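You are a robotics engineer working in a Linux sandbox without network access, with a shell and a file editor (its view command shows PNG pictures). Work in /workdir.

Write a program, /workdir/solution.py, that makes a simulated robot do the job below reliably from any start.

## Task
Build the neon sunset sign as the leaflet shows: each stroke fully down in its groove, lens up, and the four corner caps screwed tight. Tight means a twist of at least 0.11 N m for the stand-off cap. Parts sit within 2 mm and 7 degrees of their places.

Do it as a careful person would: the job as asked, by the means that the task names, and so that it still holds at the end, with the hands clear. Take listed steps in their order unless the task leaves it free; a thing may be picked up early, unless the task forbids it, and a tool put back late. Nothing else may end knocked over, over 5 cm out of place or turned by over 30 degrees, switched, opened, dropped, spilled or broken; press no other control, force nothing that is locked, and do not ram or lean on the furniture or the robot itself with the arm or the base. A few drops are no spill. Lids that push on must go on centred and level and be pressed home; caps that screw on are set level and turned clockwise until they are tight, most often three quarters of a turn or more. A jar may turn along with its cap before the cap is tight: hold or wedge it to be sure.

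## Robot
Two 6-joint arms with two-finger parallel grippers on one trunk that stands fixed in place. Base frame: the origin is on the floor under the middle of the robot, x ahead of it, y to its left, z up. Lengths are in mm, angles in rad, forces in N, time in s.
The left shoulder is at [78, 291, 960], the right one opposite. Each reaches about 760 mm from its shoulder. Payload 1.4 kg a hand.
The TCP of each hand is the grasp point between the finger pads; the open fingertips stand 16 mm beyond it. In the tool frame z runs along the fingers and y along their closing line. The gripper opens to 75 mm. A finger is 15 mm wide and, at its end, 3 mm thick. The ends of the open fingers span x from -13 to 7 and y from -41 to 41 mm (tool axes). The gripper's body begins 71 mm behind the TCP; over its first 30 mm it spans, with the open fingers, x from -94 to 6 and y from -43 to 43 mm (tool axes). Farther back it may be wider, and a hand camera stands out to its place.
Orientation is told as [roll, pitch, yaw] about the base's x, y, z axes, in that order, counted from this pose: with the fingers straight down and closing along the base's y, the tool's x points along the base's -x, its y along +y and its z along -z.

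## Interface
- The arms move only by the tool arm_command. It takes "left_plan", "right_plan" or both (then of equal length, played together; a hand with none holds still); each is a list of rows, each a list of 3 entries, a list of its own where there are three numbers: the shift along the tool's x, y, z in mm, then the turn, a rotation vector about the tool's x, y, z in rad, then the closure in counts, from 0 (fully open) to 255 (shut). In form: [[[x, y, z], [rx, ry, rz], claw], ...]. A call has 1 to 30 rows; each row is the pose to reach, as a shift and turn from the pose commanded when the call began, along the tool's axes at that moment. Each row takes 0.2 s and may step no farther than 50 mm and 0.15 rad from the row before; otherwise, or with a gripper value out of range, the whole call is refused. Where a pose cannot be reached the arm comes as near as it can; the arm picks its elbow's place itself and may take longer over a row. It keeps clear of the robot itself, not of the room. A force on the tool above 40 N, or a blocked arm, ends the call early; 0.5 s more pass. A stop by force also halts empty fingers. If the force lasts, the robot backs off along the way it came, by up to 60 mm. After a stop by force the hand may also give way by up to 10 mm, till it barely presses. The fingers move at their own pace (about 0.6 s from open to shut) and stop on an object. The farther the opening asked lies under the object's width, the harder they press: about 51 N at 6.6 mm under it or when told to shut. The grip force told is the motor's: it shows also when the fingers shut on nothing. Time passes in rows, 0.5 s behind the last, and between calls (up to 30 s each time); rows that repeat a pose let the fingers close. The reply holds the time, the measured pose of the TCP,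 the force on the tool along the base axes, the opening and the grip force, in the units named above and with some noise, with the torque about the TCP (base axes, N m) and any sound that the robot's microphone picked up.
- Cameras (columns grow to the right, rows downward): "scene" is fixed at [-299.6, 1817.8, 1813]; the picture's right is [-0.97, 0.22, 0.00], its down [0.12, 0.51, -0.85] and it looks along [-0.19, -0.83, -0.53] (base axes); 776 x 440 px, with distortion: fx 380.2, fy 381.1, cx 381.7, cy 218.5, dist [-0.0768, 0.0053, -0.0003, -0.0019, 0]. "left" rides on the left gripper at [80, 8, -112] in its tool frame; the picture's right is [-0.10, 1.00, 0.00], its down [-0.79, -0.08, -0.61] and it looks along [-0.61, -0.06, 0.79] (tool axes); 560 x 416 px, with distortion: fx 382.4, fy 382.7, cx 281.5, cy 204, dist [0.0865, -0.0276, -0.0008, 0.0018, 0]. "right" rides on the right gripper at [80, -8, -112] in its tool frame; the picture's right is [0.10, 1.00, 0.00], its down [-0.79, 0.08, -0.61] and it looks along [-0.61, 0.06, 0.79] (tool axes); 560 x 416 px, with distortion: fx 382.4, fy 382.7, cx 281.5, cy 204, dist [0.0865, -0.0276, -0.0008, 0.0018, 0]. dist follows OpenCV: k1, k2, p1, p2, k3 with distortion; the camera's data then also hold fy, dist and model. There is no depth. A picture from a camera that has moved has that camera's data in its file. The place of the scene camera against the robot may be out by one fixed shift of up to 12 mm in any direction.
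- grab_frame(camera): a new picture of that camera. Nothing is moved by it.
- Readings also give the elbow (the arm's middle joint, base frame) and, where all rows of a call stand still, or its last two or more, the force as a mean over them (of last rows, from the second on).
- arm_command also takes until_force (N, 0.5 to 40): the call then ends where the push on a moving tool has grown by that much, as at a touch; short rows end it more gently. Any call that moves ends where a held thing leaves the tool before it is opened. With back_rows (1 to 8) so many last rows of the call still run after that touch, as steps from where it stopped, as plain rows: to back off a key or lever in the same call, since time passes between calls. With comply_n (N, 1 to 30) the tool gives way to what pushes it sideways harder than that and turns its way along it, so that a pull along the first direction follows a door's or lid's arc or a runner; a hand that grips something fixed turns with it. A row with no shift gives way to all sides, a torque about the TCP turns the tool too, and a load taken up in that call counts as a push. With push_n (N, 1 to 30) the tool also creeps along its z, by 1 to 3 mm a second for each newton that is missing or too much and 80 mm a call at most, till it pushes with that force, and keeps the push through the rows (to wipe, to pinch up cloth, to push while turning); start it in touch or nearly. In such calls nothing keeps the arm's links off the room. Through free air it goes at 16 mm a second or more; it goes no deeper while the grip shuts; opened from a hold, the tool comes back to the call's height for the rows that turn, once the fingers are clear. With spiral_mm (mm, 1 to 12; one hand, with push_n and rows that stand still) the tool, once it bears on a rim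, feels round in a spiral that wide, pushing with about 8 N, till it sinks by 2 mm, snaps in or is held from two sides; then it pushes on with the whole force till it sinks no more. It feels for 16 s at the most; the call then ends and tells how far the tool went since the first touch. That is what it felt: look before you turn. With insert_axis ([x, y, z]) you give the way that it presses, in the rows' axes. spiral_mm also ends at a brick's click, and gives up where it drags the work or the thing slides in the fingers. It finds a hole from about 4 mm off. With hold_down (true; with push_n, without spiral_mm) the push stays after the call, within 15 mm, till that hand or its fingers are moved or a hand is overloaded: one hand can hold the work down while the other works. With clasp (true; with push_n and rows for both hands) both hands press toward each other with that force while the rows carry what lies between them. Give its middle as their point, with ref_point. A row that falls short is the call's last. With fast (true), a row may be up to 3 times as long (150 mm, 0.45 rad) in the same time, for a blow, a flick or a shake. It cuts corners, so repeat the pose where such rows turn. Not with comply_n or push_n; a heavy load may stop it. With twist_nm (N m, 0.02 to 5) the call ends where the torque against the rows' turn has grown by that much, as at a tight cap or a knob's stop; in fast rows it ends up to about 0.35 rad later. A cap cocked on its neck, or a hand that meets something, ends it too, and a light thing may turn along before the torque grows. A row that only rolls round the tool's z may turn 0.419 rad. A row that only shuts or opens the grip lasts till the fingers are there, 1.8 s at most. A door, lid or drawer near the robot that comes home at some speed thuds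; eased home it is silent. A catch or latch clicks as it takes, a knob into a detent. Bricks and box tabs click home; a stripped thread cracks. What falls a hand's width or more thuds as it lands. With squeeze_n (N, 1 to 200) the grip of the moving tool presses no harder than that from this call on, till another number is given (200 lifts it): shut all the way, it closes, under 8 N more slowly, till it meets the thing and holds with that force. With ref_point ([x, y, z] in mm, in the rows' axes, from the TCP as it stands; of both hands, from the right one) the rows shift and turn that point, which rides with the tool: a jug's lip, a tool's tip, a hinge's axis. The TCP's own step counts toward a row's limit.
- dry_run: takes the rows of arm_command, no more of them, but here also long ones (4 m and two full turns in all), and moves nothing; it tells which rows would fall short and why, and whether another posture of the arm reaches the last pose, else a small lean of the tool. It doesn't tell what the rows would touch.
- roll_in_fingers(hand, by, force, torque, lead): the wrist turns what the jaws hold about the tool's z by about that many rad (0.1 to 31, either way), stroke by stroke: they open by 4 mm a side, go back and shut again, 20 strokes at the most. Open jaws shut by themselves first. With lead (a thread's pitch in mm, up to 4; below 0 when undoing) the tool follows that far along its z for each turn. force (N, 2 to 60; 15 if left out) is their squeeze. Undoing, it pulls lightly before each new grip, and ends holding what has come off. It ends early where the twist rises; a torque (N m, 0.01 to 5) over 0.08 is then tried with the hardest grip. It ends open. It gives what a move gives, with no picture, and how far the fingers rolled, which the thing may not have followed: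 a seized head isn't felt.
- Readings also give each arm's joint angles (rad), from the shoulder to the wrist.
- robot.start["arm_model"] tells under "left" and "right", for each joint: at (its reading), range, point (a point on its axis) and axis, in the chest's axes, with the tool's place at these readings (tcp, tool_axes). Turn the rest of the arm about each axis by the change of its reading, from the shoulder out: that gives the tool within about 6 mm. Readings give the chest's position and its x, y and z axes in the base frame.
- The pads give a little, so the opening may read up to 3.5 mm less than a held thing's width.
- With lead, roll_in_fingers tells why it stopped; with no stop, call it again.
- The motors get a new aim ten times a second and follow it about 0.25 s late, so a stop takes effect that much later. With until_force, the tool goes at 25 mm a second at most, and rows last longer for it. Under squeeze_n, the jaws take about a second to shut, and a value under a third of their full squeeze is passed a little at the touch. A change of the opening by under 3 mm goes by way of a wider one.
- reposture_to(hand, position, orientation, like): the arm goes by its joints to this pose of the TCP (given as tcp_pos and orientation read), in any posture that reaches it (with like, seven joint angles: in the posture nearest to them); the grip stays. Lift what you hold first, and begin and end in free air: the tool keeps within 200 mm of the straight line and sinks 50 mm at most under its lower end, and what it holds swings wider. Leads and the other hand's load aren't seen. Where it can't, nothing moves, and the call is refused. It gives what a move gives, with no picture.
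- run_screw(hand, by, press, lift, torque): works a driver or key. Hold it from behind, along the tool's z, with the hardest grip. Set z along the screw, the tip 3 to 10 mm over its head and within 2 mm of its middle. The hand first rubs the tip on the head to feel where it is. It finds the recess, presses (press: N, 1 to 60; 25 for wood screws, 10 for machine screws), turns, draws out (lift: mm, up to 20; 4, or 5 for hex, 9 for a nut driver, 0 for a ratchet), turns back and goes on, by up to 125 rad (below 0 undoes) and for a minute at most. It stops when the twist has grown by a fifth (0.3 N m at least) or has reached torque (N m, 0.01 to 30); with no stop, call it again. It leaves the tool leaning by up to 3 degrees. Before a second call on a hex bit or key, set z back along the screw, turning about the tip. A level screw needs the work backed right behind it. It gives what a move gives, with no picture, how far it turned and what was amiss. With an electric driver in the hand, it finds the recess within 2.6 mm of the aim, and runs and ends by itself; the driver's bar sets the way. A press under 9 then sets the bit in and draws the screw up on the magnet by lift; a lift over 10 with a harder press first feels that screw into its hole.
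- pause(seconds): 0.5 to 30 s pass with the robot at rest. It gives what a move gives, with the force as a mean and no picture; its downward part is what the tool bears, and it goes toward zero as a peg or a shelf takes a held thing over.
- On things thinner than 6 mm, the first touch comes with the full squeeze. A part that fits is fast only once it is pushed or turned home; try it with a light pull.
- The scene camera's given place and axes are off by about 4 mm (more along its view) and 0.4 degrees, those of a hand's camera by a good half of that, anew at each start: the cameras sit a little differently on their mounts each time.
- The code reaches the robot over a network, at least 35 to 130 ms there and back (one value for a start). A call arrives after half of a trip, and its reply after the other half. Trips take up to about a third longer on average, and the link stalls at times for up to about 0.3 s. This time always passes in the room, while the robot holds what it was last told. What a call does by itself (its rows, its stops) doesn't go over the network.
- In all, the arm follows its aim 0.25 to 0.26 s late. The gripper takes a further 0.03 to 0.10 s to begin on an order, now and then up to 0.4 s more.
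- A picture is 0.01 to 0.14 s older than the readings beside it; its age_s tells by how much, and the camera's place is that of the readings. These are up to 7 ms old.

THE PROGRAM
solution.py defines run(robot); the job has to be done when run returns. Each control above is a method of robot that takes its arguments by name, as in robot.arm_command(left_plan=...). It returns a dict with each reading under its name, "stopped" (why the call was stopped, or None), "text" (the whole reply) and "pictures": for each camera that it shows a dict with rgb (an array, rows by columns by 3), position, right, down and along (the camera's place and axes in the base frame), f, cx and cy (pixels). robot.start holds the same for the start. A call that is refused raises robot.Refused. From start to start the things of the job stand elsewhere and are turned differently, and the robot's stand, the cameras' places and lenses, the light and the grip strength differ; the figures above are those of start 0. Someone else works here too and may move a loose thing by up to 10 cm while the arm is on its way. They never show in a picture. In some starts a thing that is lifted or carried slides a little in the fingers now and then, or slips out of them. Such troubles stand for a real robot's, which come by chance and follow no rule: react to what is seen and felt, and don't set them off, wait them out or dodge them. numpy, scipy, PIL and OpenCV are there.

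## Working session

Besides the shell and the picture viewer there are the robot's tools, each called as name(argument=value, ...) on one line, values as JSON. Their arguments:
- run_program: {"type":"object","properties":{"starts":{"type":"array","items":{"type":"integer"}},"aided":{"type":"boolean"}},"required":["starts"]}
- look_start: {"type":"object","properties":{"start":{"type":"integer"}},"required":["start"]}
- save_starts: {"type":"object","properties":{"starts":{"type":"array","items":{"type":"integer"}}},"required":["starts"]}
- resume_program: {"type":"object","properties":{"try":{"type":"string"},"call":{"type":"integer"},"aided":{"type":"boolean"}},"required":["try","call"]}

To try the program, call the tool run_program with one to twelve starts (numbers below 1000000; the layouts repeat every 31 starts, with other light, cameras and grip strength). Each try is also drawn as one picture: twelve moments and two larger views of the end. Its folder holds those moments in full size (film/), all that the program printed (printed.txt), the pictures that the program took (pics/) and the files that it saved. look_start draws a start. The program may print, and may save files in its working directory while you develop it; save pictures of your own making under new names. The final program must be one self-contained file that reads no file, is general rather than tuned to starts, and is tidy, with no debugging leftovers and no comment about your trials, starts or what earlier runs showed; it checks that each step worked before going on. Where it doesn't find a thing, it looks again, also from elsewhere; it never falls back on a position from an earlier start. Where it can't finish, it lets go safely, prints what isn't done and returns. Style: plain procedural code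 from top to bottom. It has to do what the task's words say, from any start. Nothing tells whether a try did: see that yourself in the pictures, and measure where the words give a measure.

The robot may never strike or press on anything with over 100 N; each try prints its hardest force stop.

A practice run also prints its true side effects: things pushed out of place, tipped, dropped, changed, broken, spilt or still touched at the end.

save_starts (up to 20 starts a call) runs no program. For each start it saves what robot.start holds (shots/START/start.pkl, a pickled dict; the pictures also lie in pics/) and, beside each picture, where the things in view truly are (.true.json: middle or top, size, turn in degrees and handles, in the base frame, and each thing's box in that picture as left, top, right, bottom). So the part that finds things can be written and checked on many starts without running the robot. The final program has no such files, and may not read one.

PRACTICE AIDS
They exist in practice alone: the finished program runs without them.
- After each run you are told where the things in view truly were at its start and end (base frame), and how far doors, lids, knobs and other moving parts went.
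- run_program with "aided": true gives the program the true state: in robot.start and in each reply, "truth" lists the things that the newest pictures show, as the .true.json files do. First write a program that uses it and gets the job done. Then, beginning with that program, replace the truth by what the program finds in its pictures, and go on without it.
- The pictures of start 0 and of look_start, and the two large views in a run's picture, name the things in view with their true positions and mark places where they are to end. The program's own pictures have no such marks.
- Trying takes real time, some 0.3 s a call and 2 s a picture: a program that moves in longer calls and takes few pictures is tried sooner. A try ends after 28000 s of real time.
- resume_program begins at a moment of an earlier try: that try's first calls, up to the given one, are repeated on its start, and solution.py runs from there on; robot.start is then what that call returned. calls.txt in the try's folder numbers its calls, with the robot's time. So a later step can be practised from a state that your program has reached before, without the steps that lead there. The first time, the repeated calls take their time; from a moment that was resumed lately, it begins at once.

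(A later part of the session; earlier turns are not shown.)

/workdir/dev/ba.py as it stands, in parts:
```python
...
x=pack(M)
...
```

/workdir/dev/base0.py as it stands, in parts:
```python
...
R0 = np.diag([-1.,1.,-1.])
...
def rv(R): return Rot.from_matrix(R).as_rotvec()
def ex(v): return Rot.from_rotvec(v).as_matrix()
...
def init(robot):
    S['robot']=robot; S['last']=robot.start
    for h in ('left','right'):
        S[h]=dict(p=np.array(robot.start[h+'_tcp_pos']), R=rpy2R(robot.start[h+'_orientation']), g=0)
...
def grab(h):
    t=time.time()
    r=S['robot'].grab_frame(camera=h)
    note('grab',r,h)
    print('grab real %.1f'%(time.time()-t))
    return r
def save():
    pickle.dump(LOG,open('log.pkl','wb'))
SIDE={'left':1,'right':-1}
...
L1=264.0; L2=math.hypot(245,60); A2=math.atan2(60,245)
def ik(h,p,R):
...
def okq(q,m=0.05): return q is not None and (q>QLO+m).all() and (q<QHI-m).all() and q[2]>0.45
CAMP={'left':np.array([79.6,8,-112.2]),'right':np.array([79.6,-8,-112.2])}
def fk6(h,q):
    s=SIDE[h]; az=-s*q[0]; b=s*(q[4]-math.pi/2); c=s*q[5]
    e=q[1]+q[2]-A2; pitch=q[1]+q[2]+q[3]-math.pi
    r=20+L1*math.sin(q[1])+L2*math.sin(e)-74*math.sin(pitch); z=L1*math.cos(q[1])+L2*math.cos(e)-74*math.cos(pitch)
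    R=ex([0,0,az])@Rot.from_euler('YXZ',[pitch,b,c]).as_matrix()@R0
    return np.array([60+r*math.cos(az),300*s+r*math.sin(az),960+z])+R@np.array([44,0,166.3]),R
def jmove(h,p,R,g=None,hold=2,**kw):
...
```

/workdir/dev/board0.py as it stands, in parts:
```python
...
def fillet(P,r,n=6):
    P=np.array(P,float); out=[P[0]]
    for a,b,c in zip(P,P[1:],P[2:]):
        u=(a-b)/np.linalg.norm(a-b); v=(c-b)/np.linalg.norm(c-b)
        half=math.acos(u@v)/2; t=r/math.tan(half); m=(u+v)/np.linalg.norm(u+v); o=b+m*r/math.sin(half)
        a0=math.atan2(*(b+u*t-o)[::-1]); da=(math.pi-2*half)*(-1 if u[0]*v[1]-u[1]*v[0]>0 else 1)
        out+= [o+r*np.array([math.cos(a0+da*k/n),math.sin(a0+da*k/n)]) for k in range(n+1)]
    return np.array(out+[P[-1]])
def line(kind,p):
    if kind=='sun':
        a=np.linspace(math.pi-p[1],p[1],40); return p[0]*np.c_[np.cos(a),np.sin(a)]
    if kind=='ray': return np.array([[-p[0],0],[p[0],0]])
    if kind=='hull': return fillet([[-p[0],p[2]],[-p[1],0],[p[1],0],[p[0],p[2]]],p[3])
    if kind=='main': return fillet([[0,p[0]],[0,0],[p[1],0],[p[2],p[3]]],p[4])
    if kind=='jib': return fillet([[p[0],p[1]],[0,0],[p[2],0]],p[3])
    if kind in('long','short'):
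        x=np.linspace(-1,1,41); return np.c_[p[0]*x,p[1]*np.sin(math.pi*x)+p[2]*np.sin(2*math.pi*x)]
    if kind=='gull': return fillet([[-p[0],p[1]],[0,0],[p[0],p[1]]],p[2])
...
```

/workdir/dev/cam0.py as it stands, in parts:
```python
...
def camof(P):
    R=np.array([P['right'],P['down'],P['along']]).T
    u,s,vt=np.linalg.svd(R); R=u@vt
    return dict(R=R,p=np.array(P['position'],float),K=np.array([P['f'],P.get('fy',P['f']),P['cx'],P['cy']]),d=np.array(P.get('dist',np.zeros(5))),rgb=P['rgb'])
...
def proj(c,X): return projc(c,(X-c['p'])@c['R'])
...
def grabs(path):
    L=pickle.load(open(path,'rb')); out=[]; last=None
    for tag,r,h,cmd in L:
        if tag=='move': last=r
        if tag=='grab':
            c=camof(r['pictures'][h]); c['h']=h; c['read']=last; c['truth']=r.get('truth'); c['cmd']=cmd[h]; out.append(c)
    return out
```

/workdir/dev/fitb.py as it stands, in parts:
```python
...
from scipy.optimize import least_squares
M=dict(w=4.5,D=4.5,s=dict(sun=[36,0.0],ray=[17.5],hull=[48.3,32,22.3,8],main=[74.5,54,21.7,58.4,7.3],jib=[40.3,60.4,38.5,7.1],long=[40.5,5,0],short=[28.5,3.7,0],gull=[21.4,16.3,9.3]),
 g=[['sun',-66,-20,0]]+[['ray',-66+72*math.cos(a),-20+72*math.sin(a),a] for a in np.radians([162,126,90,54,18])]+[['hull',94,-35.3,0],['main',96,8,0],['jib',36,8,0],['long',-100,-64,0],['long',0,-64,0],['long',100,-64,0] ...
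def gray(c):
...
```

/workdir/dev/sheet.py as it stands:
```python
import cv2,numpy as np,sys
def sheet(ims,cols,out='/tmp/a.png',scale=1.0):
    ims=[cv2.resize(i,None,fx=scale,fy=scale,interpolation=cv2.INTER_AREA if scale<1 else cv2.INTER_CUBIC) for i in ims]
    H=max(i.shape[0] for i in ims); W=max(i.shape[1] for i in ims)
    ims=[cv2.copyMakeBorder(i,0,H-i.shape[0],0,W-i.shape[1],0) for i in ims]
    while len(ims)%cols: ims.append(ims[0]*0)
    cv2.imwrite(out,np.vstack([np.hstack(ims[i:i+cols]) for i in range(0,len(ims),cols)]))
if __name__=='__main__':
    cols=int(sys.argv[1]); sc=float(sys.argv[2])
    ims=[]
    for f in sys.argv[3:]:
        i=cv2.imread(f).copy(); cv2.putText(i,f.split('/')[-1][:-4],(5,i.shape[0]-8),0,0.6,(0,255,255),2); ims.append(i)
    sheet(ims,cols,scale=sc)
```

View /tmp/a.png

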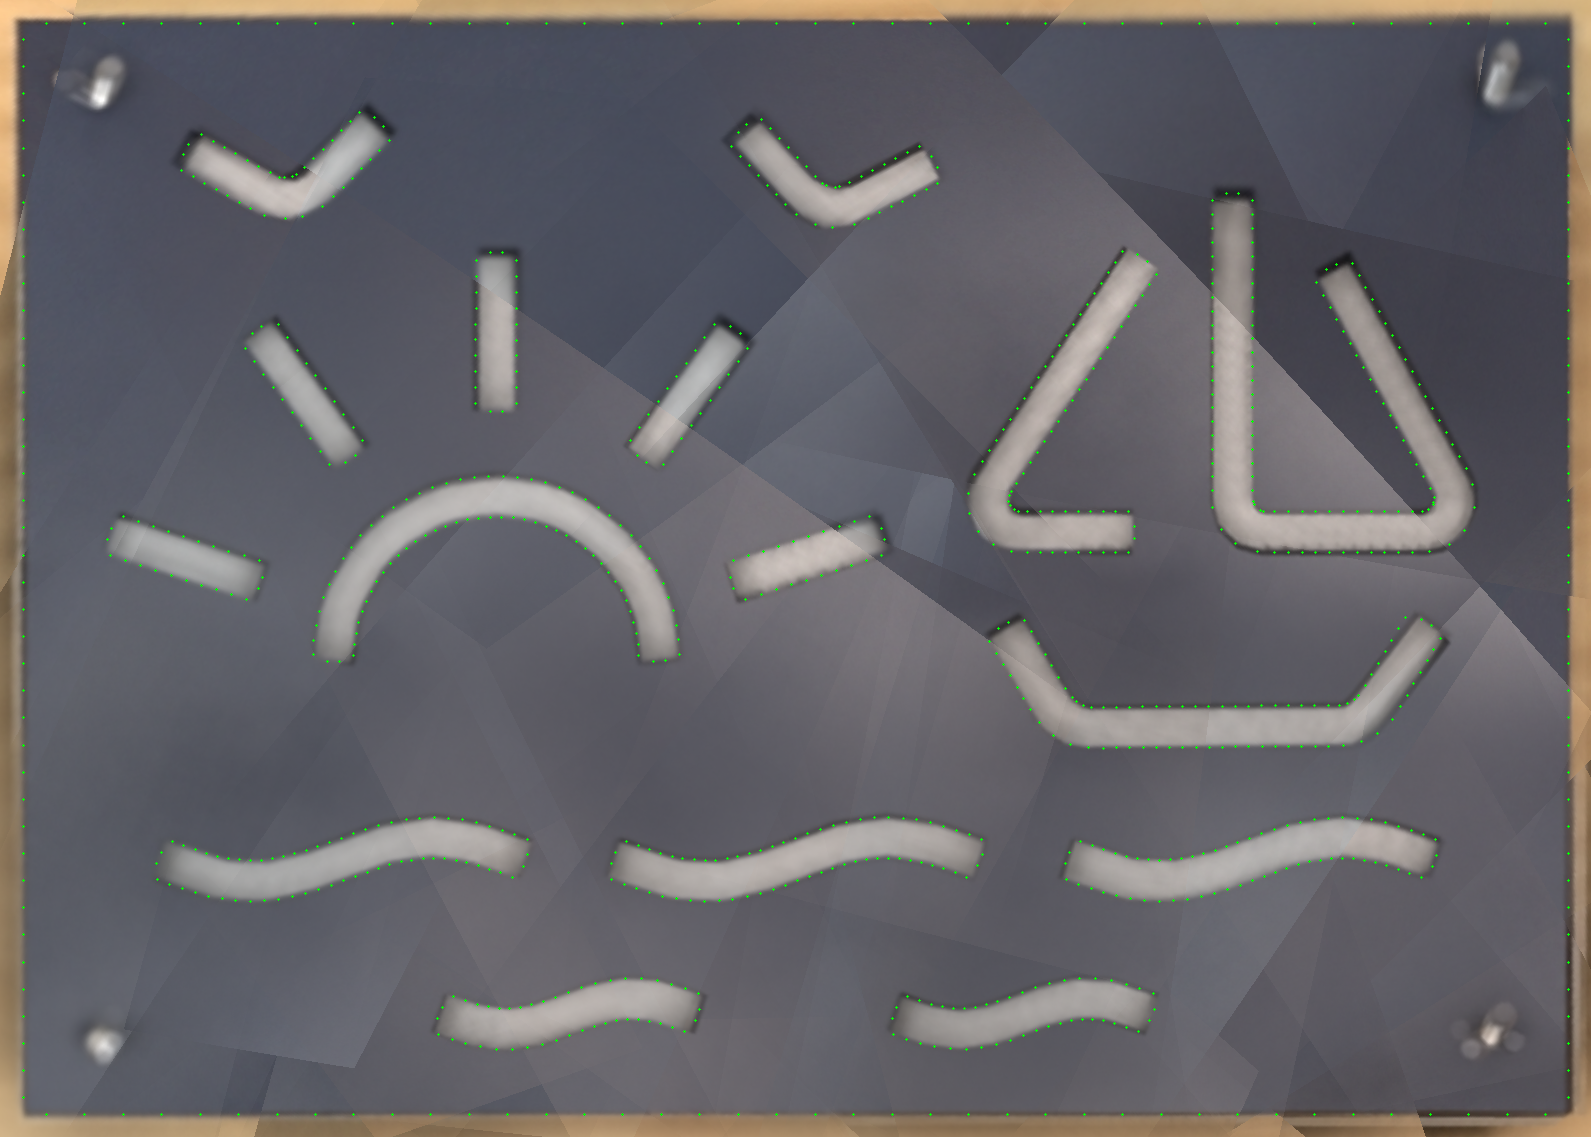

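```bash
cd /workdir/dev; python3 - <<'EOF'
s=open('fitb.py').read()
s=s.replace("hull=[48.3,32,22.3,8]","hull=[-46.5,22,64,82,22,10]").replace("['hull',94,-35.3,0]","['hull',60,-35,0]").replace("hull=[-46.5,22,64,82,22,10]","hull=[-14,22,64,82,22,10]")
s=s.replace("['short',-50,-97,0],['short',50,-97,0]","['short',-50,-98,0],['short',50,-98,0]")
open('fitb.py','w').write(s)
s=open('board0.py').read()
s=s.replace("fillet([[-p[0],p[2]],[-p[1],0],[p[1],0],[p[0],p[2]]],p[3])","fillet([[p[0],p[1]],[0,0],[p[2],0],[p[3],p[4]]],p[5])")
open('board0.py','w').write(s)
EOF
python3 fitb.py >/dev/null; python3 ba.py | tail -26 | egrep 'hull|^4|^9'
cat > kerr.py <<'EOF'
from fitb import *
G=grabs('../runs/005_start0/log.pkl'); m,poses=pickle.load(open('ba.pkl','rb'))
def nomcam(h):
    s=SIDE[h]; al=np.array([-0.6092,-0.060*s,0.7908]); r=np.array([-0.0975*s,0.9952,0]); al/=np.linalg.norm(al); r-=al*(al@r); r/=np.linalg.norm(r)
    return np.array([r,np.cross(al,r),al]).T, np.array([79.6,8*s,-112.2])
def chain(h,q):
    s=SIDE[h]; az=-s*q[0]; Rz=ex([0,0,az]); o=np.array([60,300*s,960.]); y=Rz[:,1]
    e=q[1]+q[2]-A2; pitch=q[1]+q[2]+q[3]-math.pi
    p2=o+Rz@[20,0,0]; p3=p2+Rz@[L1*math.sin(q[1]),0,L1*math.cos(q[1])]; p4=p3+Rz@[L2*math.sin(e),0,L2*math.cos(e)]
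    Rp=Rz@ex([0,pitch,0]); p5=p4-74*Rp[:,2]; p,R=fk6(h,q)
    return [o,p2,p3,p4,p5,p5],[np.array([0,0,-s]),y,y,y,s*Rp[:,0],-s*R[:,2]],p,R
def grav(h,q):
    P,A,p,R=chain(h,q)
    ms=[(1.5,(P[1]+P[2])/2,1),(1.0,(P[2]+P[3])/2,2),(0.45,(P[3]+P[4])/2,3),(0.4,P[4],4),(0.9,p+R@[-35,0,-95],5)]
    return np.array([sum(np.cross(c-P[j],[0,0,-9.81*mm])@A[j] for mm,c,k in ms if k>=j)/1000 for j in range(6)])
if __name__=='__main__':
  for h in SIDE:
    Rc,pc=nomcam(h)
    D=[]
    for c,(R,p) in zip(G,poses):
        if c['h']!=h: continue
        Rt=c['R']@Rc.T; pt=c['p']-Rt@pc
        q=ik(h,pt,Rt); D.append((q,R,p,grav(h,q),np.sign(ik(h,c['cmd']['p'],c['cmd']['R'])-q)))
    print(h,'read vs cam-derived q',np.round(np.mean([np.array(c['read'][h+'_joint angles'])[[0,1,3,4,5,6]]-d[0] for c,d in zip([c for c in G if c['h']==h],D)],0),4))
    def res(x,mode,full=False):
        Rb=ex([0,0,np.radians(-95+x[3])]); B=np.array([498,-26,770.])+x[:3]; out=[]
        for q,R,p,g,sg in D:
            qq=q+np.radians(x[4:10]+(mode>0)*x[16:22]*g+(mode>1)*x[22:28]*sg+(mode>2)*x[28:34]*np.tanh(g/.1)+(mode>3)*(x[34:40]*np.sin(q)+x[40:46]*np.cos(q)))
            pt,Rt=fk6(h,qq); Rcam=Rt@Rc@ex(np.radians(x[10:13])); pcam=pt+Rt@(pc+x[13:16])
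            dR=rv(Rb@R@Rcam.T); dp=Rb@p+B-pcam+np.cross(dR,pt-pcam)
            out.append(np.r_[dp,np.degrees(dR)*3])
        if full: return np.array(out)
        return np.r_[np.ravel(out),x[:2]/.3,x[2]/5,x[3]/.3,x[4:10]/5,x[10:13]/.3,x[13:16]/2,x[16:]/2]
    for mode in range(5):
        s=least_squares(res,np.zeros(46),args=(mode,),loss='soft_l1'); e=res(s.x,mode,True); x=s.x
        print(mode,'rms',np.round(np.sqrt((e**2).mean(0))/[1,1,1,3,3,3],2),'board',np.round(x[:4],1),'off',np.round(x[4:10],1),'cam',np.round(x[10:16],1),'\n    ',np.round(x[16:16+6*(mode+(mode>3))],2))
EOF
python3 kerr.py
```

```text
9 0.1151208739553844
4.5 4.37
hull [-13.31  22.52  64.05  81.2   21.86   9.9 ]
hull [ 59.24 -34.99] 0.39
left read vs cam-derived q [ 0.0001 -0.0003  0.0023 -0.0027 -0.0004  0.0001]
0 rms [0.73 0.93 0.91 0.11 0.1  0.13] board [ 4.5 -0.3  3.6 -0.1] off [ 0.9 -0.6  0.9 -2.7  1.  -4. ] cam [-0.1 -0.1 -0.1 -0.4 -0.1 -3.6] 
     []
1 rms [0.66 1.05 0.65 0.13 0.16 0.13] board [ 1.  -0.2  9.4 -0.3] off [ 1.1 -3.1  1.3 -2.   1.  -4. ] cam [-0.1 -0.2 -0.1 -0.5 -0.1 -3.4] 
     [ 0.    0.12 -0.01  0.12  0.6  -0.25]
2 rms [0.63 0.96 0.58 0.13 0.15 0.11] board [ 1.3 -0.2  9.2 -0.3] off [ 1.1 -3.2  1.6 -2.1  1.  -4. ] cam [-0.1 -0.2 -0.1 -0.4 -0.1 -3.5] 
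     [-0.    0.14 -0.07  0.17  0.34 -0.36 -0.03 -0.06 -0.04 -0.03 -0.08 -0.07]
3 rms [0.63 0.96 0.58 0.13 0.14 0.11] board [ 1.4 -0.2  9.2 -0.3] off [ 1.1 -2.8  1.4 -2.1  1.  -4. ] cam [-0.1 -0.2 -0.1 -0.4 -0.1 -3.6] 
     [-0.    0.14 -0.07  0.16  0.09 -0.04 -0.03 -0.06 -0.04 -0.03 -0.08 -0.08
  0.   -0.4   0.21  0.01  0.07 -0.09]
4 rms [0.51 0.82 0.62 0.11 0.14 0.11] board [ 0.2 -0.1  9.2 -0.4] off [ 0.4 -2.1  1.7 -1.8  1.2 -4. ] cam [-0.1 -0.2 -0.1 -0.4 -0.1 -3.2] 
     [ 0.    0.04 -0.06 -0.23 -0.2  -0.01 -0.05 -0.06 -0.04 -0.03 -0.09 -0.09
 -0.   -0.32  0.26  0.02  0.05 -0.01  0.78  0.03 -0.09 -0.94 -0.23 -0.03
  0.32 -0.03  0.9   0.67  0.02  0.03]
right read vs cam-derived q [-0.001   0.0002 -0.002   0.0021  0.0002 -0.0018]
0 rms [0.68 0.79 1.01 0.18 0.14 0.16] board [ 0.2  0.1 -1.  -0.2] off [-1.3  0.1  0.9 -0.4 -1.4  6.4] cam [-0.   0.   0.  -2.1  0.3 -0.1] 
     []
1 rms [0.51 0.83 0.86 0.16 0.1  0.16] board [ 0.   0.   1.1 -0.1] off [-1.3 -1.   0.5 -0.1 -1.4  6.3] cam [ 0.   0.   0.  -2.2  0.5  0.8] 
     [ 0.    0.07  0.05  0.53  0.2  -0.54]
2 rms [0.45 0.64 0.84 0.15 0.1  0.13] board [ 0.   0.   1.3 -0.2] off [-1.4 -1.   0.6  0.  -1.4  6.4] cam [ 0.   0.   0.  -2.   0.3  0.4] 
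     [ 0.    0.07  0.02  0.42  0.25 -0.7  -0.08 -0.03 -0.03 -0.06  0.    0.07]
3 rms [0.45 0.63 0.84 0.15 0.1  0.13] board [ 0.   0.   1.3 -0.2] off [-1.4 -0.8  0.5 -0.  -1.4  6.4] cam [ 0.   0.   0.  -2.   0.3  0.4] 
     [ 0.    0.07  0.02  0.39  0.17 -0.02 -0.08 -0.03 -0.03 -0.06  0.    0.08
 -0.   -0.13  0.08  0.02  0.02 -0.19]
4 rms [0.47 0.6  0.84 0.14 0.09 0.12] board [ 0.   0.   1.3 -0.2] off [-0.6 -1.1  0.8 -0.1 -1.4  6.4] cam [ 0.   0.   0.  -2.   0.3  0.3] 
     [ 0.    0.06 -0.03  0.39  0.25 -0.03 -0.09 -0.03 -0.04 -0.04 -0.01  0.09
 -0.   -0.17  0.12  0.    0.05 -0.34 -0.45  0.17  0.07 -0.1   0.03 -0.06
 -0.62  0.39  0.18  0.15 -0.15 -0.04]
```

```bash
cd /workdir/dev; python3 - <<'EOF'
from cam0 import *
from sheet import sheet
import json
ims=[]
sc=4.
gy,gx=np.meshgrid(np.arange(760,-700,-sc),np.arange(1000,60,-sc))
X=np.stack([gx,gy,0*gx+742],-1)
f=lambda x,y:(int((760-y)/sc),int((1000-x)/sc))
for s in range(31):
    st=pickle.load(open(f'../shots/{s}/start.pkl','rb')); c=camof(st['pictures']['scene'])
    uv=proj(c,X).astype(np.float32)
    im=cv2.remap(c['rgb'][...,::-1],uv[...,0],uv[...,1],cv2.INTER_CUBIC)
    for sg in (1,-1): cv2.circle(im,f(60,300*sg),int(510/sc),(255,255,0),1)
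    for x in (200,300): cv2.line(im,f(x,-700),f(x,-600),(0,255,255),1);cv2.line(im,f(x,760),f(x,660),(0,255,255),1)
    for cam in ('scene','left','right'):
      for t in json.load(open(f'../shots/{s}/pics/000_{cam}.true.json'))['things']:
        b=cv2.boxPoints(((t['centre'][0],t['centre'][1]),t['size'][:2],t['yaw']))
        cv2.polylines(im,[np.int32([f(*p) for p in b])],True,(0,255,0),1)
    cv2.putText(im,str(s),(5,20),0,.7,(255,255,255),2); ims.append(im)
sheet(ims,5)
EOF
```

```text
(no output)
```

View /tmp/a.png

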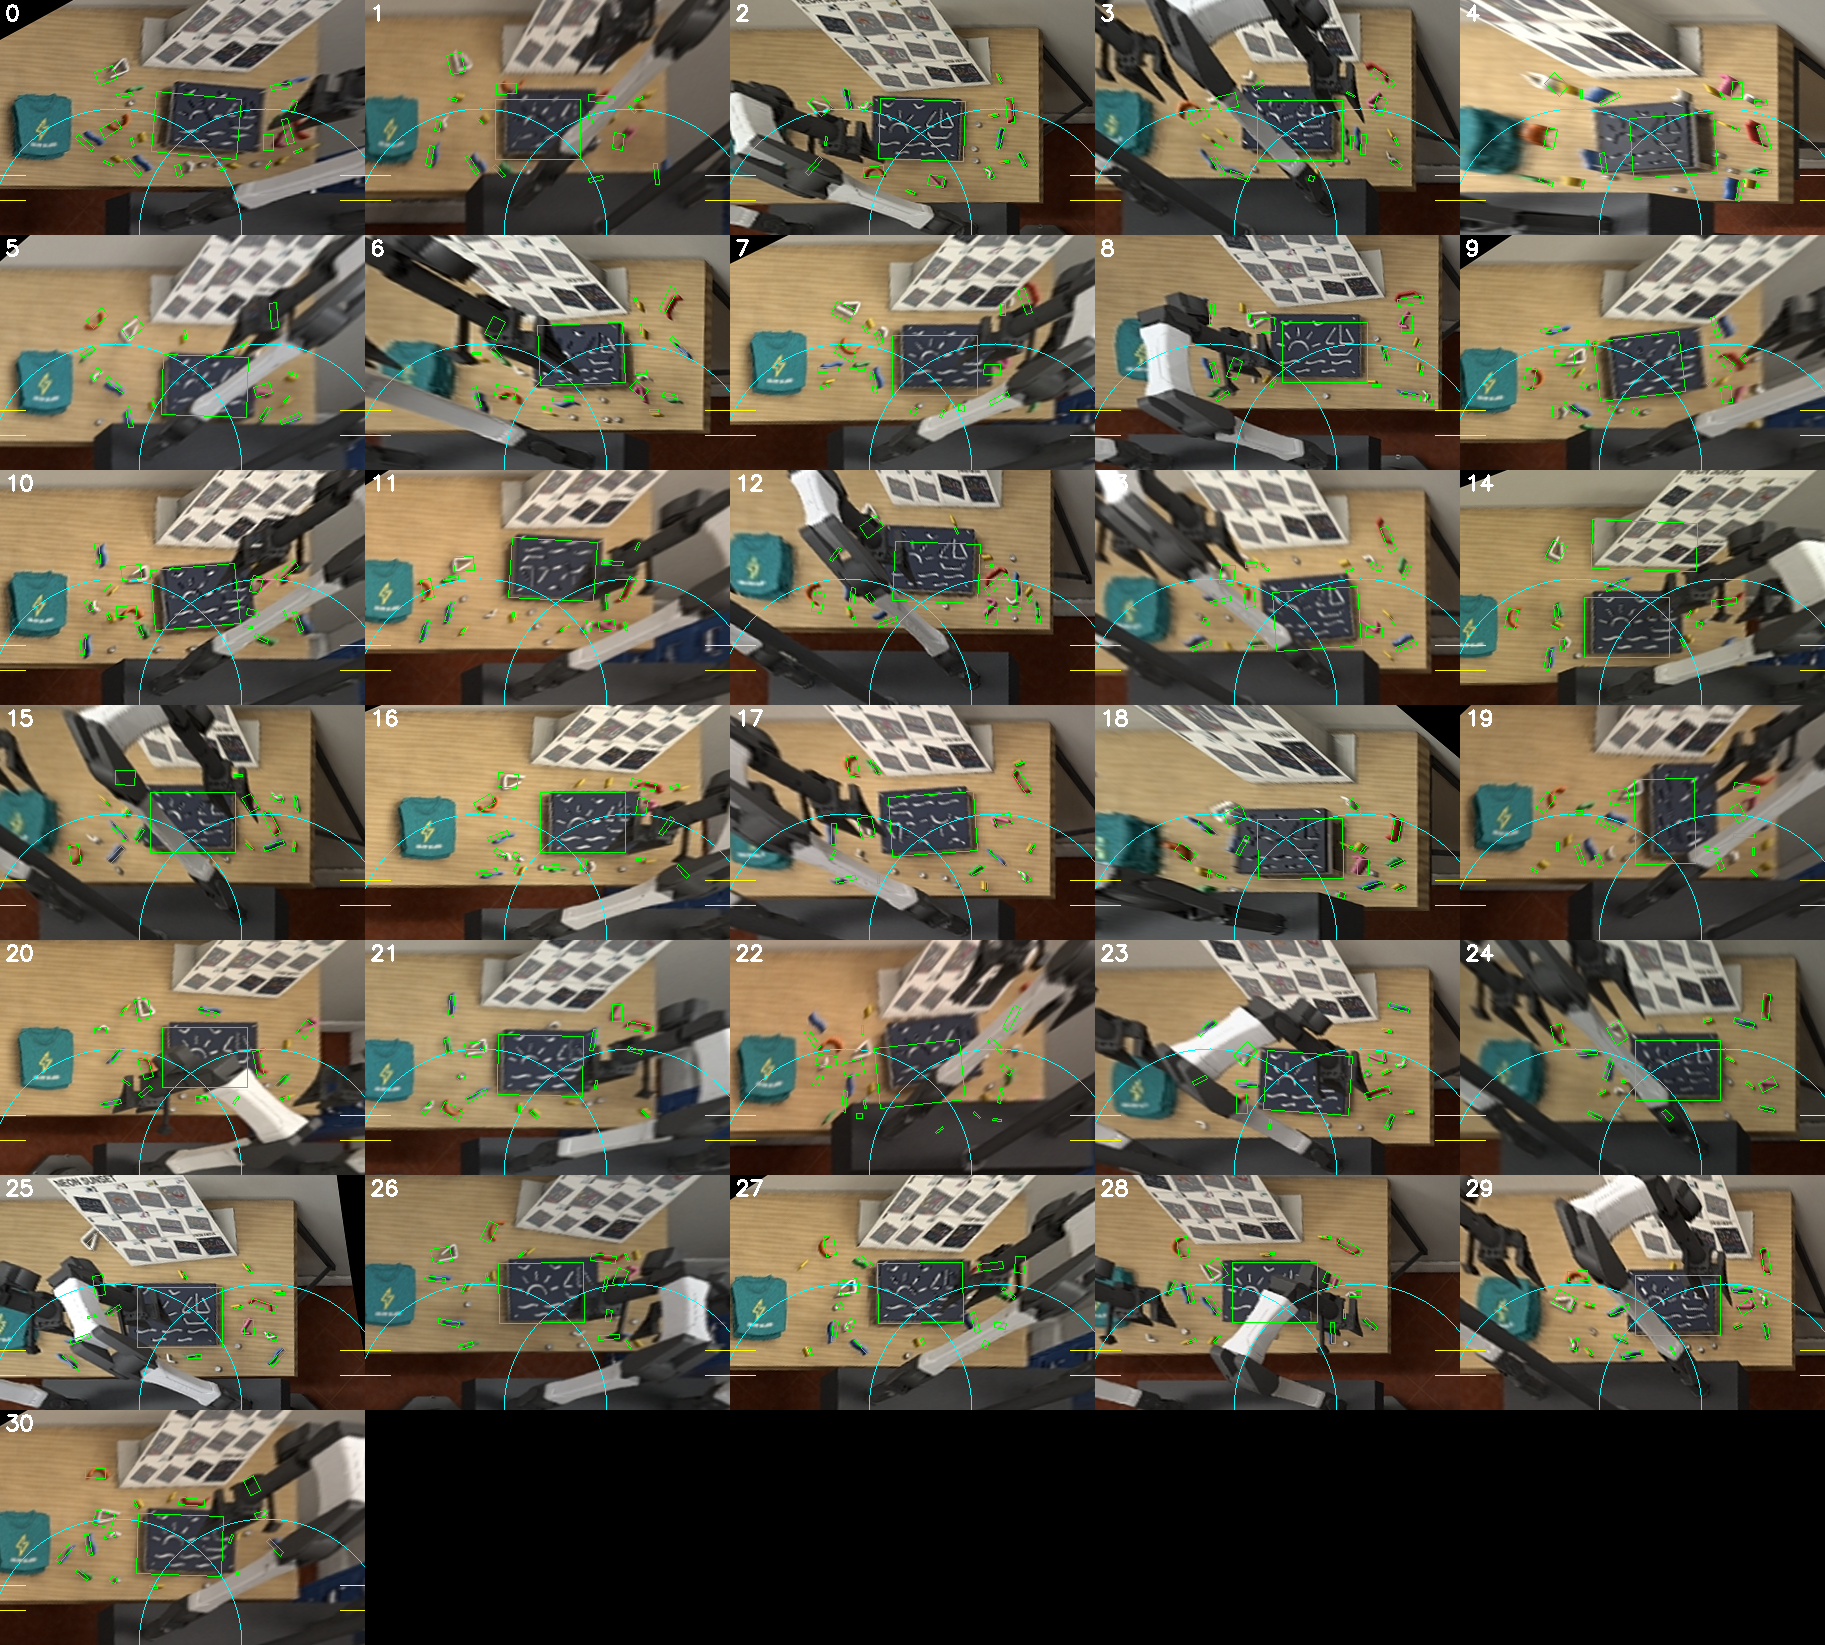

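```bash
cd /workdir; cat >> dev/base0.py <<'EOF'
def nomcam(h):
    s=SIDE[h]; al=np.array([-0.6092,-0.060*s,0.7908]); r=np.array([-0.0975*s,0.9952,0]); al/=np.linalg.norm(al); r-=al*(al@r); r/=np.linalg.norm(r)
    return np.array([r,np.cross(al,r),al]).T, np.array([79.6,8*s,-112.2])
def tool(yaw,pitch=0,side=0):
    return ex([0,0,math.radians(yaw)])@ex([0,-math.radians(pitch),0])@ex([math.radians(side),0,0])@R0
EOF
cat dev/base0.py > solution.py; cat >> solution.py <<'EOF'
def lookfrom(h,tgt,R,dist,a=24,g=255):
    a=math.radians(a); d=R@np.array([-math.sin(a),0,math.cos(a)])
    p=np.array(tgt)-d*dist-R@CAMP[h]
    q=ik(h,p,R); print('look',np.round(p),q if q is None else np.round(q,2))
    if okq(q,0.02): jmove(h,p,R,g=g,hold=3); grab(h)
def run(robot):
    init(robot)
    jmove('left',[400,200,950],tool(0))
    lookfrom('right',[400,200,1050],tool(80,66),330)
    jmove('left',[400,200,950],tool(0),g=255)
    lookfrom('right',[400,200,1000],tool(80,66),250)
    jmove('left',[400,200,950],tool(80),g=0)
    lookfrom('right',[400,200,1050],tool(80,66),330)
    jmove('left',[400,200,950],tool(80),g=200)
    lookfrom('right',[400,200,1000],tool(80,66),250)
    jmove('left',[250,420,980],tool(0))
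    jmove('right',[300,-300,900],tool(0))
    for tgt,y,t,d in [([341,-314,748],-39,20,170),([341,-314,748],51,20,170),([475,-391,748],15,25,190),([475,-391,748],-30,-5,170),([431,-315,748],0,20,170),([330,-50,748],40,25,175),([330,-50,748],0,0,165)]:
        lookfrom('right',tgt,tool(y,t),d)
    lookfrom('right',[385,-170,770],tool(30,35),200)
    lookfrom('right',[385,-170,770],tool(20,10),180)
    save()
EOF
```

```text
(no output)
```

run_program(starts=[0])

```text
start 0: the program ran to its end; ended at 49 s after 35 calls; force stops 0; side effects: none; picture: runs/006_start0/film.png
truly, at the start (base frame, mm): grooved backboard middle [498.0, -26.0, 760.0], turned -95.0 degrees; neon sun middle [485.0, 318.0, 748.0], turned 123.0 degrees; neon ray middle [432.0, 231.0, 748.0], turned -164.0 degrees; neon ray middle [346.0, 328.0, 748.0], turned -123.0 degrees; neon ray middle [341.0, -314.0, 748.0], turned 141.0 degrees; neon ray middle [396.0, -432.0, 748.0], turned 116.0 degrees; neon ray middle [322.0, -129.0, 748.0], turned -109.0 degrees; neon hull middle [475.0, -391.0, 748.0], turned -165.0 degrees; neon mainsail middle [698.0, 337.0, 748.0], turned 20.0 degrees; neon jib middle [431.0, -315.0, 748.0], turned -90.0 degrees; long neon wave middle [331.0, 227.0, 748.0], turned 41.0 degrees; long neon wave middle [654.0, -364.0, 748.0], turned 99.0 degrees; long neon wave middle [428.0, 419.0, 748.0], turned 50.0 degrees; short neon wave middle [620.0, 262.0, 748.0], turned 97.0 degrees; neon gull middle [574.0, -411.0, 748.0], turned 160.0 degrees; neon gull middle [317.0, 46.0, 748.0], turned 12.0 degrees
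truly, at the end (base frame, mm): grooved backboard middle [498.0, -26.0, 760.0], turned -95.0 degrees; neon sun middle [485.0, 318.0, 748.0], turned 123.0 degrees; neon ray middle [432.0, 231.0, 748.0], turned -164.0 degrees; neon ray middle [346.0, 328.0, 748.0], turned -123.0 degrees; neon ray middle [322.0, -129.0, 748.0], turned -109.0 degrees; neon mainsail middle [698.0, 337.0, 748.0], turned 20.0 degrees; long neon wave middle [331.0, 227.0, 748.0], turned 41.0 degrees; long neon wave middle [654.0, -364.0, 748.0], turned 99.0 degrees; long neon wave middle [428.0, 419.0, 748.0], turned 50.0 degrees; short neon wave middle [506.0, -301.0, 748.0], turned 131.0 degrees; short neon wave middle [620.0, 262.0, 748.0], turned 97.0 degrees; neon gull middle [317.0, 46.0, 748.0], turned 12.0 degrees; stand-off cap middle [566.0, 277.0, 747.0], turned -136.0 degrees; stand-off cap middle [326.0, -11.0, 747.0], turned -108.0 degrees; stand-off cap middle [330.0, -69.0, 747.0], turned -88.0 degrees; folded teal t-shirt middle [472.0, 647.0, 771.0], turned -89.0 degrees
.4] dR [-0.36  0.23 -0.22] F [1.7, 0.0, 0.3] w 0.2
grab real 3.0
jmove left n 1 t 7.9 dp [ 0.8 -0.2  0.2] dR [-0.   -0.29 -0.11] F [0.0, 0.7, -0.1] w 0.0
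look [ 372.   88. 1027.] [ 0.73  0.21  1.79  0.09  0.97 -0.31]
jmove right n 3 t 9.7 dp [-1.5 -1.7  1. ] dR [-0.21  0.09 -0.08] F [-1.2, -1.7, -0.8] w 0.2
grab real 1.1
jmove left n 10 t 12.8 dp [ 1.4 -0.9 -1.2] dR [-0.07  0.25 -0.3 ] F [1.4, 0.2, 0.4] w 75.1
look [ 358.    9. 1077.] [ 0.57 -0.03  1.83  0.35  0.84 -0.41]
jmove right n 3 t 14.5 dp [0.4 2.  0.2] dR [-0.21  0.11 -0.32] F [-0.8, 0.7, 0.4] w 0.2
grab real 1.1
jmove left n 1 t 16.2 dp [ 1.  -0.8 -0.5] dR [-0.09  0.13 -0.19] F [1.2, 0.0, 0.6] w 16.5
look [ 372.   88. 1027.] [ 0.73  0.21  1.79  0.09  0.97 -0.31]
jmove right n 3 t 17.9 dp [-2.  -2.2  0. ] dR [-0.3   0.22 -0.05] F [-0.6, -1.2, 0.1] w 0.2
grab real 1.7
jmove left n 10 t 21.0 dp [ 2.3  1.  -0.9] dR [ 0.11 -0.23  0.  ] F [2.0, 0.5, 0.5] w 16.5
jmove right n 14 t 25.3 dp [2.  1.4 1.3] dR [ 0.29 -0.4   0.52] F [0.9, 0.4, -0.1] w 0.2
look [ 342. -305.  792.] [0.02 0.22 2.41 0.25 1.79 0.67]
jmove right n 6 t 27.7 dp [1.4 0.4 2.1] dR [ 0.37 -0.15  0.06] F [0.5, -0.6, 0.5] w 0.2
grab real 1.2
look [ 332. -313.  792.] [-0.09  0.21  2.41  0.32  1.28 -0.96]
jmove right n 12 t 31.9 dp [-0.3  0.3  0.2] dR [ 0.06  0.09 -0.14] F [-0.5, -0.7, 0.1] w 0.2
grab real 1.2
look [ 450. -389.  805.] [-0.26  0.49  1.96  0.31  1.36 -0.48]
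jmove right n 5 t 34.2 dp [-0.3  2.   1.1] dR [ 0.13 -0.06  0.46] F [-1.0, 0.8, 0.5] w 0.2
grab real 1.2
look [ 491. -391.  790.] [-0.24  1.11  0.91  1.2   1.55  0.28]
jmove right n 7 t 36.9 dp [ 0.4 -0.5  1.8] dR [ 0.05 -0.25 -0.04] F [-9.2, 2.5, -0.3] w 0.2
grab real 1.8
look [ 426. -307.  792.] [-0.02  0.45  2.08  0.27  1.56 -0.02]
jmove right n 5 t 39.2 dp [ 0.5 -0.9 -1.8] dR [ 0.27  0.29 -0.07] F [0.7, -0.2, 0.0] w 0.2
grab real 1.1
look [315. -52. 795.] [0.78 0.36 2.22 0.12 1.6  0.07]
jmove right n 7 t 41.8 dp [-1.2  0.5 -0.7] dR [-0.12  0.3   0.27] F [0.7, 0.3, 0.0] w 0.2
grab real 1.3
look [342. -42. 787.] [0.67 0.74 1.6  0.8  1.57 0.67]
jmove right n 6 t 44.3 dp [ 0.2 -0.2  1.5] dR [ 0.   -0.23  0.4 ] F [-0.8, 0.2, 0.3] w 0.2
grab real 1.8
look [ 345. -184.  827.] [ 0.35  0.02  2.56 -0.04  1.47 -0.14]
jmove right n 7 t 46.9 dp [ 0.8  0.  -1.3] dR [-0.22  0.2  -0.39] F [0.6, 0.9, -0.3] w 0.2
grab real 1.1
look [ 380. -163.  823.] [0.4  0.45 1.91 0.61 1.58 0.05]
jmove right n 4 t 49.0 dp [-1.2 -0.7  0.6] dR [ 0.39 -0.25  0.16] F [-1.2, -0.9, 1.0] w 0.2
grab real 1.2
```

```bash
cd /workdir; python3 - <<'EOF'
import sys,glob,cv2,numpy as np
sys.path.insert(0,'dev')
from sheet import sheet
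fs=sorted(glob.glob('runs/006_start0/pics/*right.png'))[1:]
sheet([cv2.convertScaleAbs(cv2.imread(f),alpha=2.0)[::-1,::-1] for f in fs[:4]],2,'/tmp/a.png',1.3)
sheet([cv2.imread(f)[:220,130:430] for f in fs[4:]],3,'/tmp/b.png',1.8)
EOF
```

```text
(no output)
```

View /tmp/a.png

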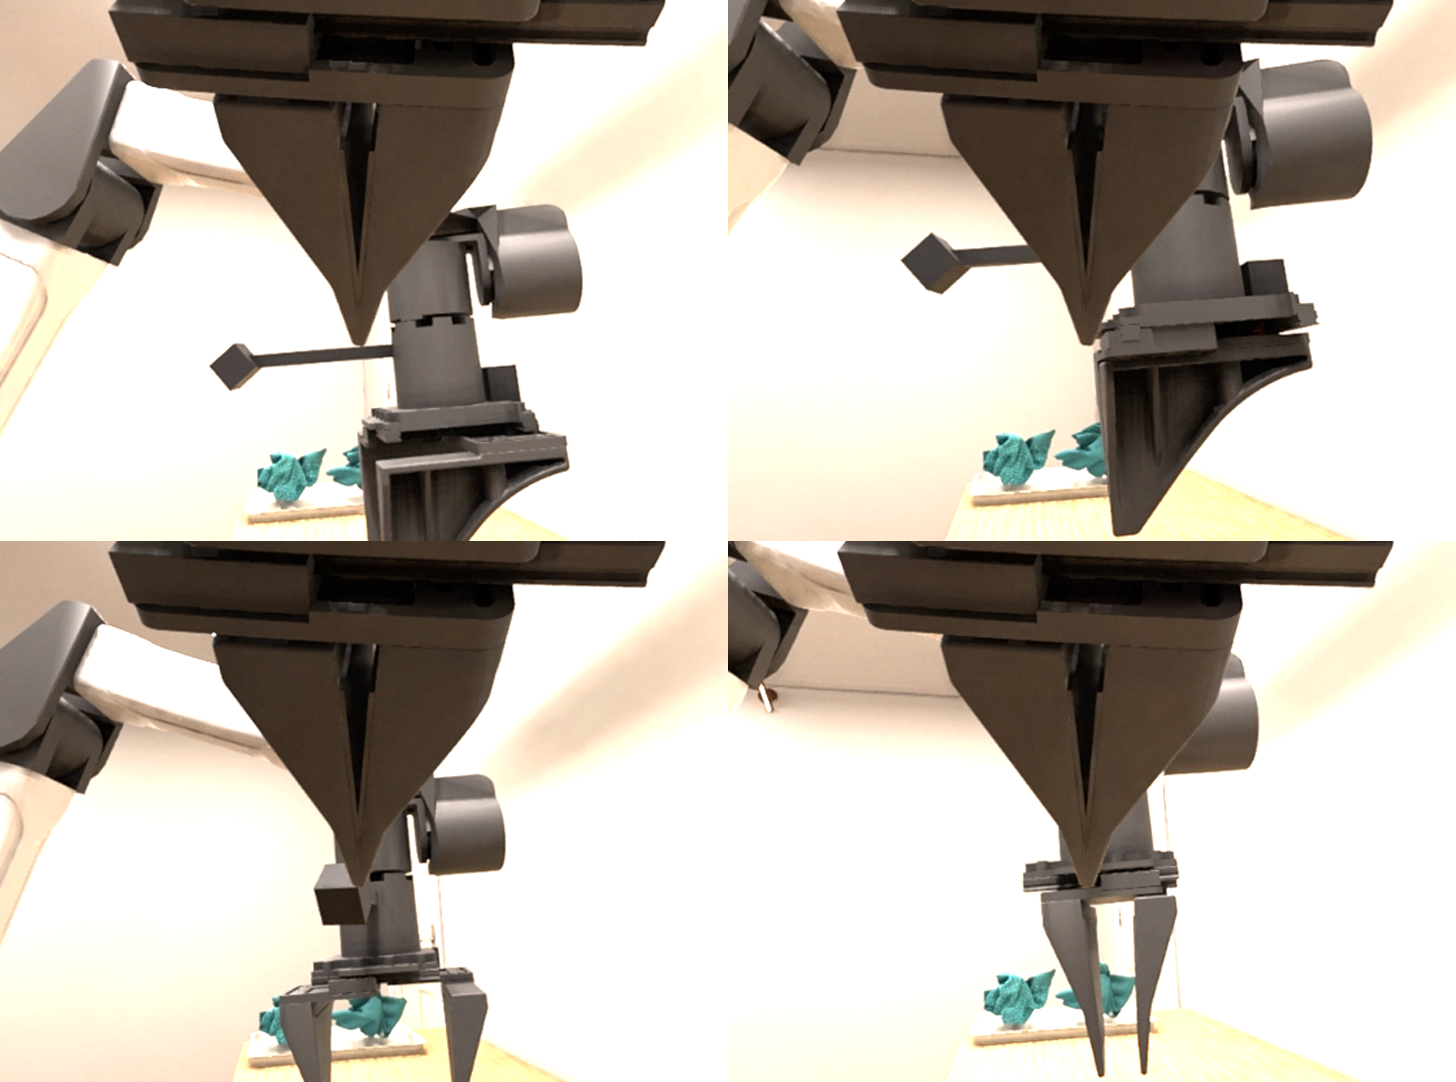

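View /tmp/b.png

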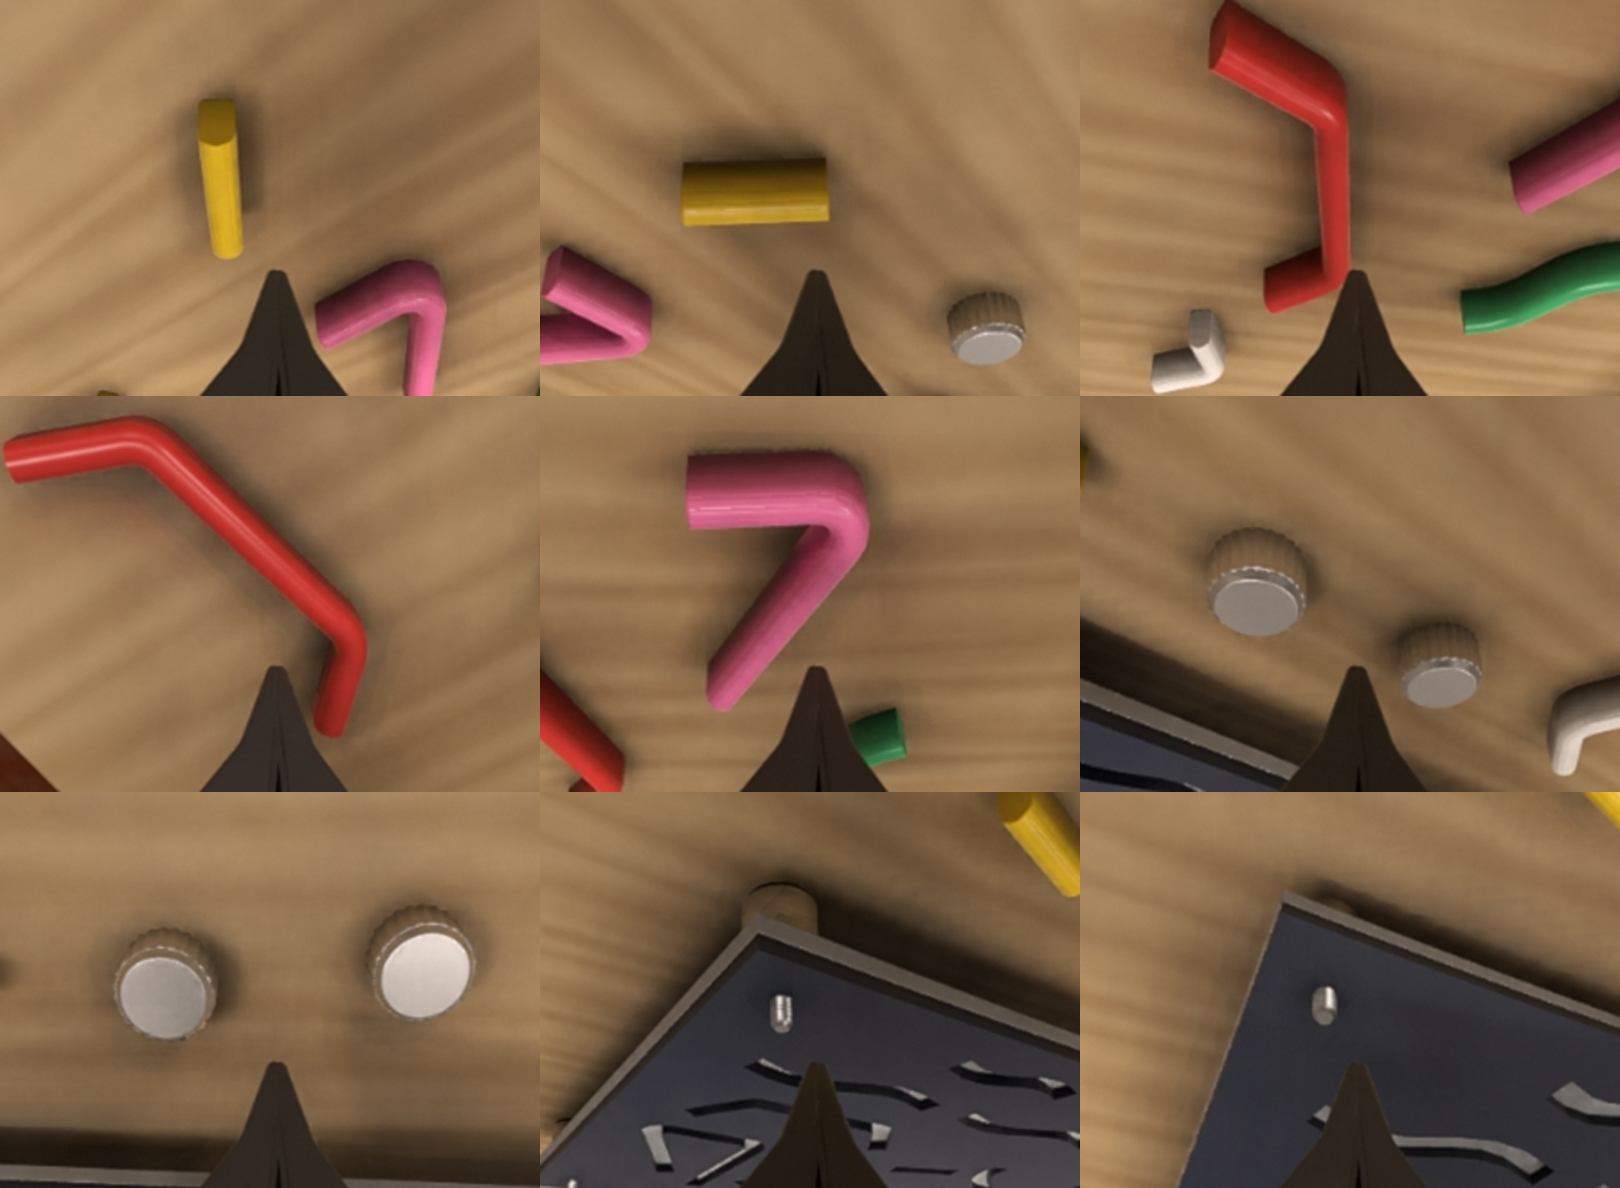

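```bash
cd /workdir/dev; python3 - <<'EOF'
from kerr import *
for h in SIDE:
    Rc,pc=nomcam(h); prev=None; rows=[]
    for c in G:
        if c['h']!=h: continue
        Rt=c['R']@Rc.T; pt=c['p']-Rt@pc; q=ik(h,pt,Rt); qc=ik(h,c['cmd']['p'],c['cmd']['R'])
        if prev is not None: rows.append((qc-prev,qc-q,grav(h,q)))
        prev=qc
    D=np.array(rows)
    for j in range(6):
        big=np.abs(D[:,0,j])>0.05
        A=np.c_[np.sign(D[big,0,j]),np.ones(big.sum()),D[big,2,j]]; y=D[big,1,j]*1000
        x=np.linalg.lstsq(A,y,rcond=None)[0]
        print(h,j,big.sum(),'mrad: dead,const,grav',np.round(x,2),'res',np.round(np.std(y-A@x),2), np.round(y*A[:,0]).astype(int).tolist())
EOF
```

```text
left 0 27 mrad: dead,const,grav [1.43 0.25 0.  ] res 1.74 [2, 2, 0, -1, 4, -2, 3, 2, -1, 2, 2, 4, 1, 0, 1, 2, 2, -1, 3, 1, 4, 0, 5, 3, 1, 0, 4]
left 1 28 mrad: dead,const,grav [ 7.71  2.02 -0.16] res 3.7 [1, 6, 3, 7, 9, 8, 13, 1, 9, 9, 5, 11, 9, 9, 10, 2, 3, 11, 10, 5, 14, 6, 9, 13, 7, 2, 12, 5]
left 2 29 mrad: dead,const,grav [  4.67 -34.95   6.35] res 7.07 [-11, 3, -13, 5, 6, 6, 14, -2, 9, 7, 4, 7, 6, 14, 9, 0, -6, 8, 2, 4, 15, 1, 8, 13, 5, -8, 19, 12, 1]
left 3 27 mrad: dead,const,grav [ 1.46 -0.02 -0.75] res 5.26 [-11, -1, 0, 4, 1, 2, 9, -4, 8, 5, -1, 5, 6, 3, -3, 7, -5, -2, 4, 0, 6, -1, 4, -9, 8, 10, -1]
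left 4 23 mrad: dead,const,grav [6.09 0.66 3.17] res 1.73 [7, 8, 4, 6, 4, 7, 5, 7, 8, 6, 6, 4, 5, 8, 3, 2, 11, 5, 5, 6, 6, 7, 4]
left 5 19 mrad: dead,const,grav [2.26 2.26 3.61] res 2.34 [1, 5, 6, 6, 1, 8, 5, 1, 8, 2, 7, 4, 3, 4, 3, 9, 4, 5, 2]
right 0 24 mrad: dead,const,grav [ 1.16 -2.03  0.  ] res 1.72 [-1, 6, 0, 3, 6, -2, 3, -1, -2, 2, 2, 0, 4, -3, -2, 1, 4, -1, 2, 3, 3, 2, -1, 3]
right 1 26 mrad: dead,const,grav [ 6.72 -2.55  0.6 ] res 3.48 [1, 0, 13, 5, 9, 6, 13, 4, 4, 15, 19, 1, -1, 17, 2, 7, 2, 10, 12, 11, 7, 8, 3, 8, 11, 2]
right 2 27 mrad: dead,const,grav [  4.14 -19.09   2.18] res 6.82 [-4, -6, 4, 0, 6, 3, 17, -4, -5, 16, 27, -13, -6, 21, -4, 2, -10, 4, 3, 18, 6, 9, -3, 3, 13, 8, -5]
right 3 26 mrad: dead,const,grav [ 2.07  7.53 -7.97] res 3.88 [2, -6, 4, 5, -3, 3, 2, 8, -2, 0, 8, 15, -5, -5, 14, -1, -1, 1, 12, -4, 2, -4, -3, 8, 10, -6]
right 4 26 mrad: dead,const,grav [ 4.03 -0.31 -6.62] res 2.41 [5, 9, 4, 6, 7, 4, 5, 3, 6, 1, 7, 9, 3, 0, 2, 5, 0, 4, 0, 3, 5, 7, 0, 3, 7, 7]
right 5 20 mrad: dead,const,grav [ 0.58  0.58 28.25] res 2.53 [-1, 6, -2, 2, 0, 5, -2, 1, 4, 1, 0, 5, 1, -1, -2, 0, 7, -1, 0, -1]
```

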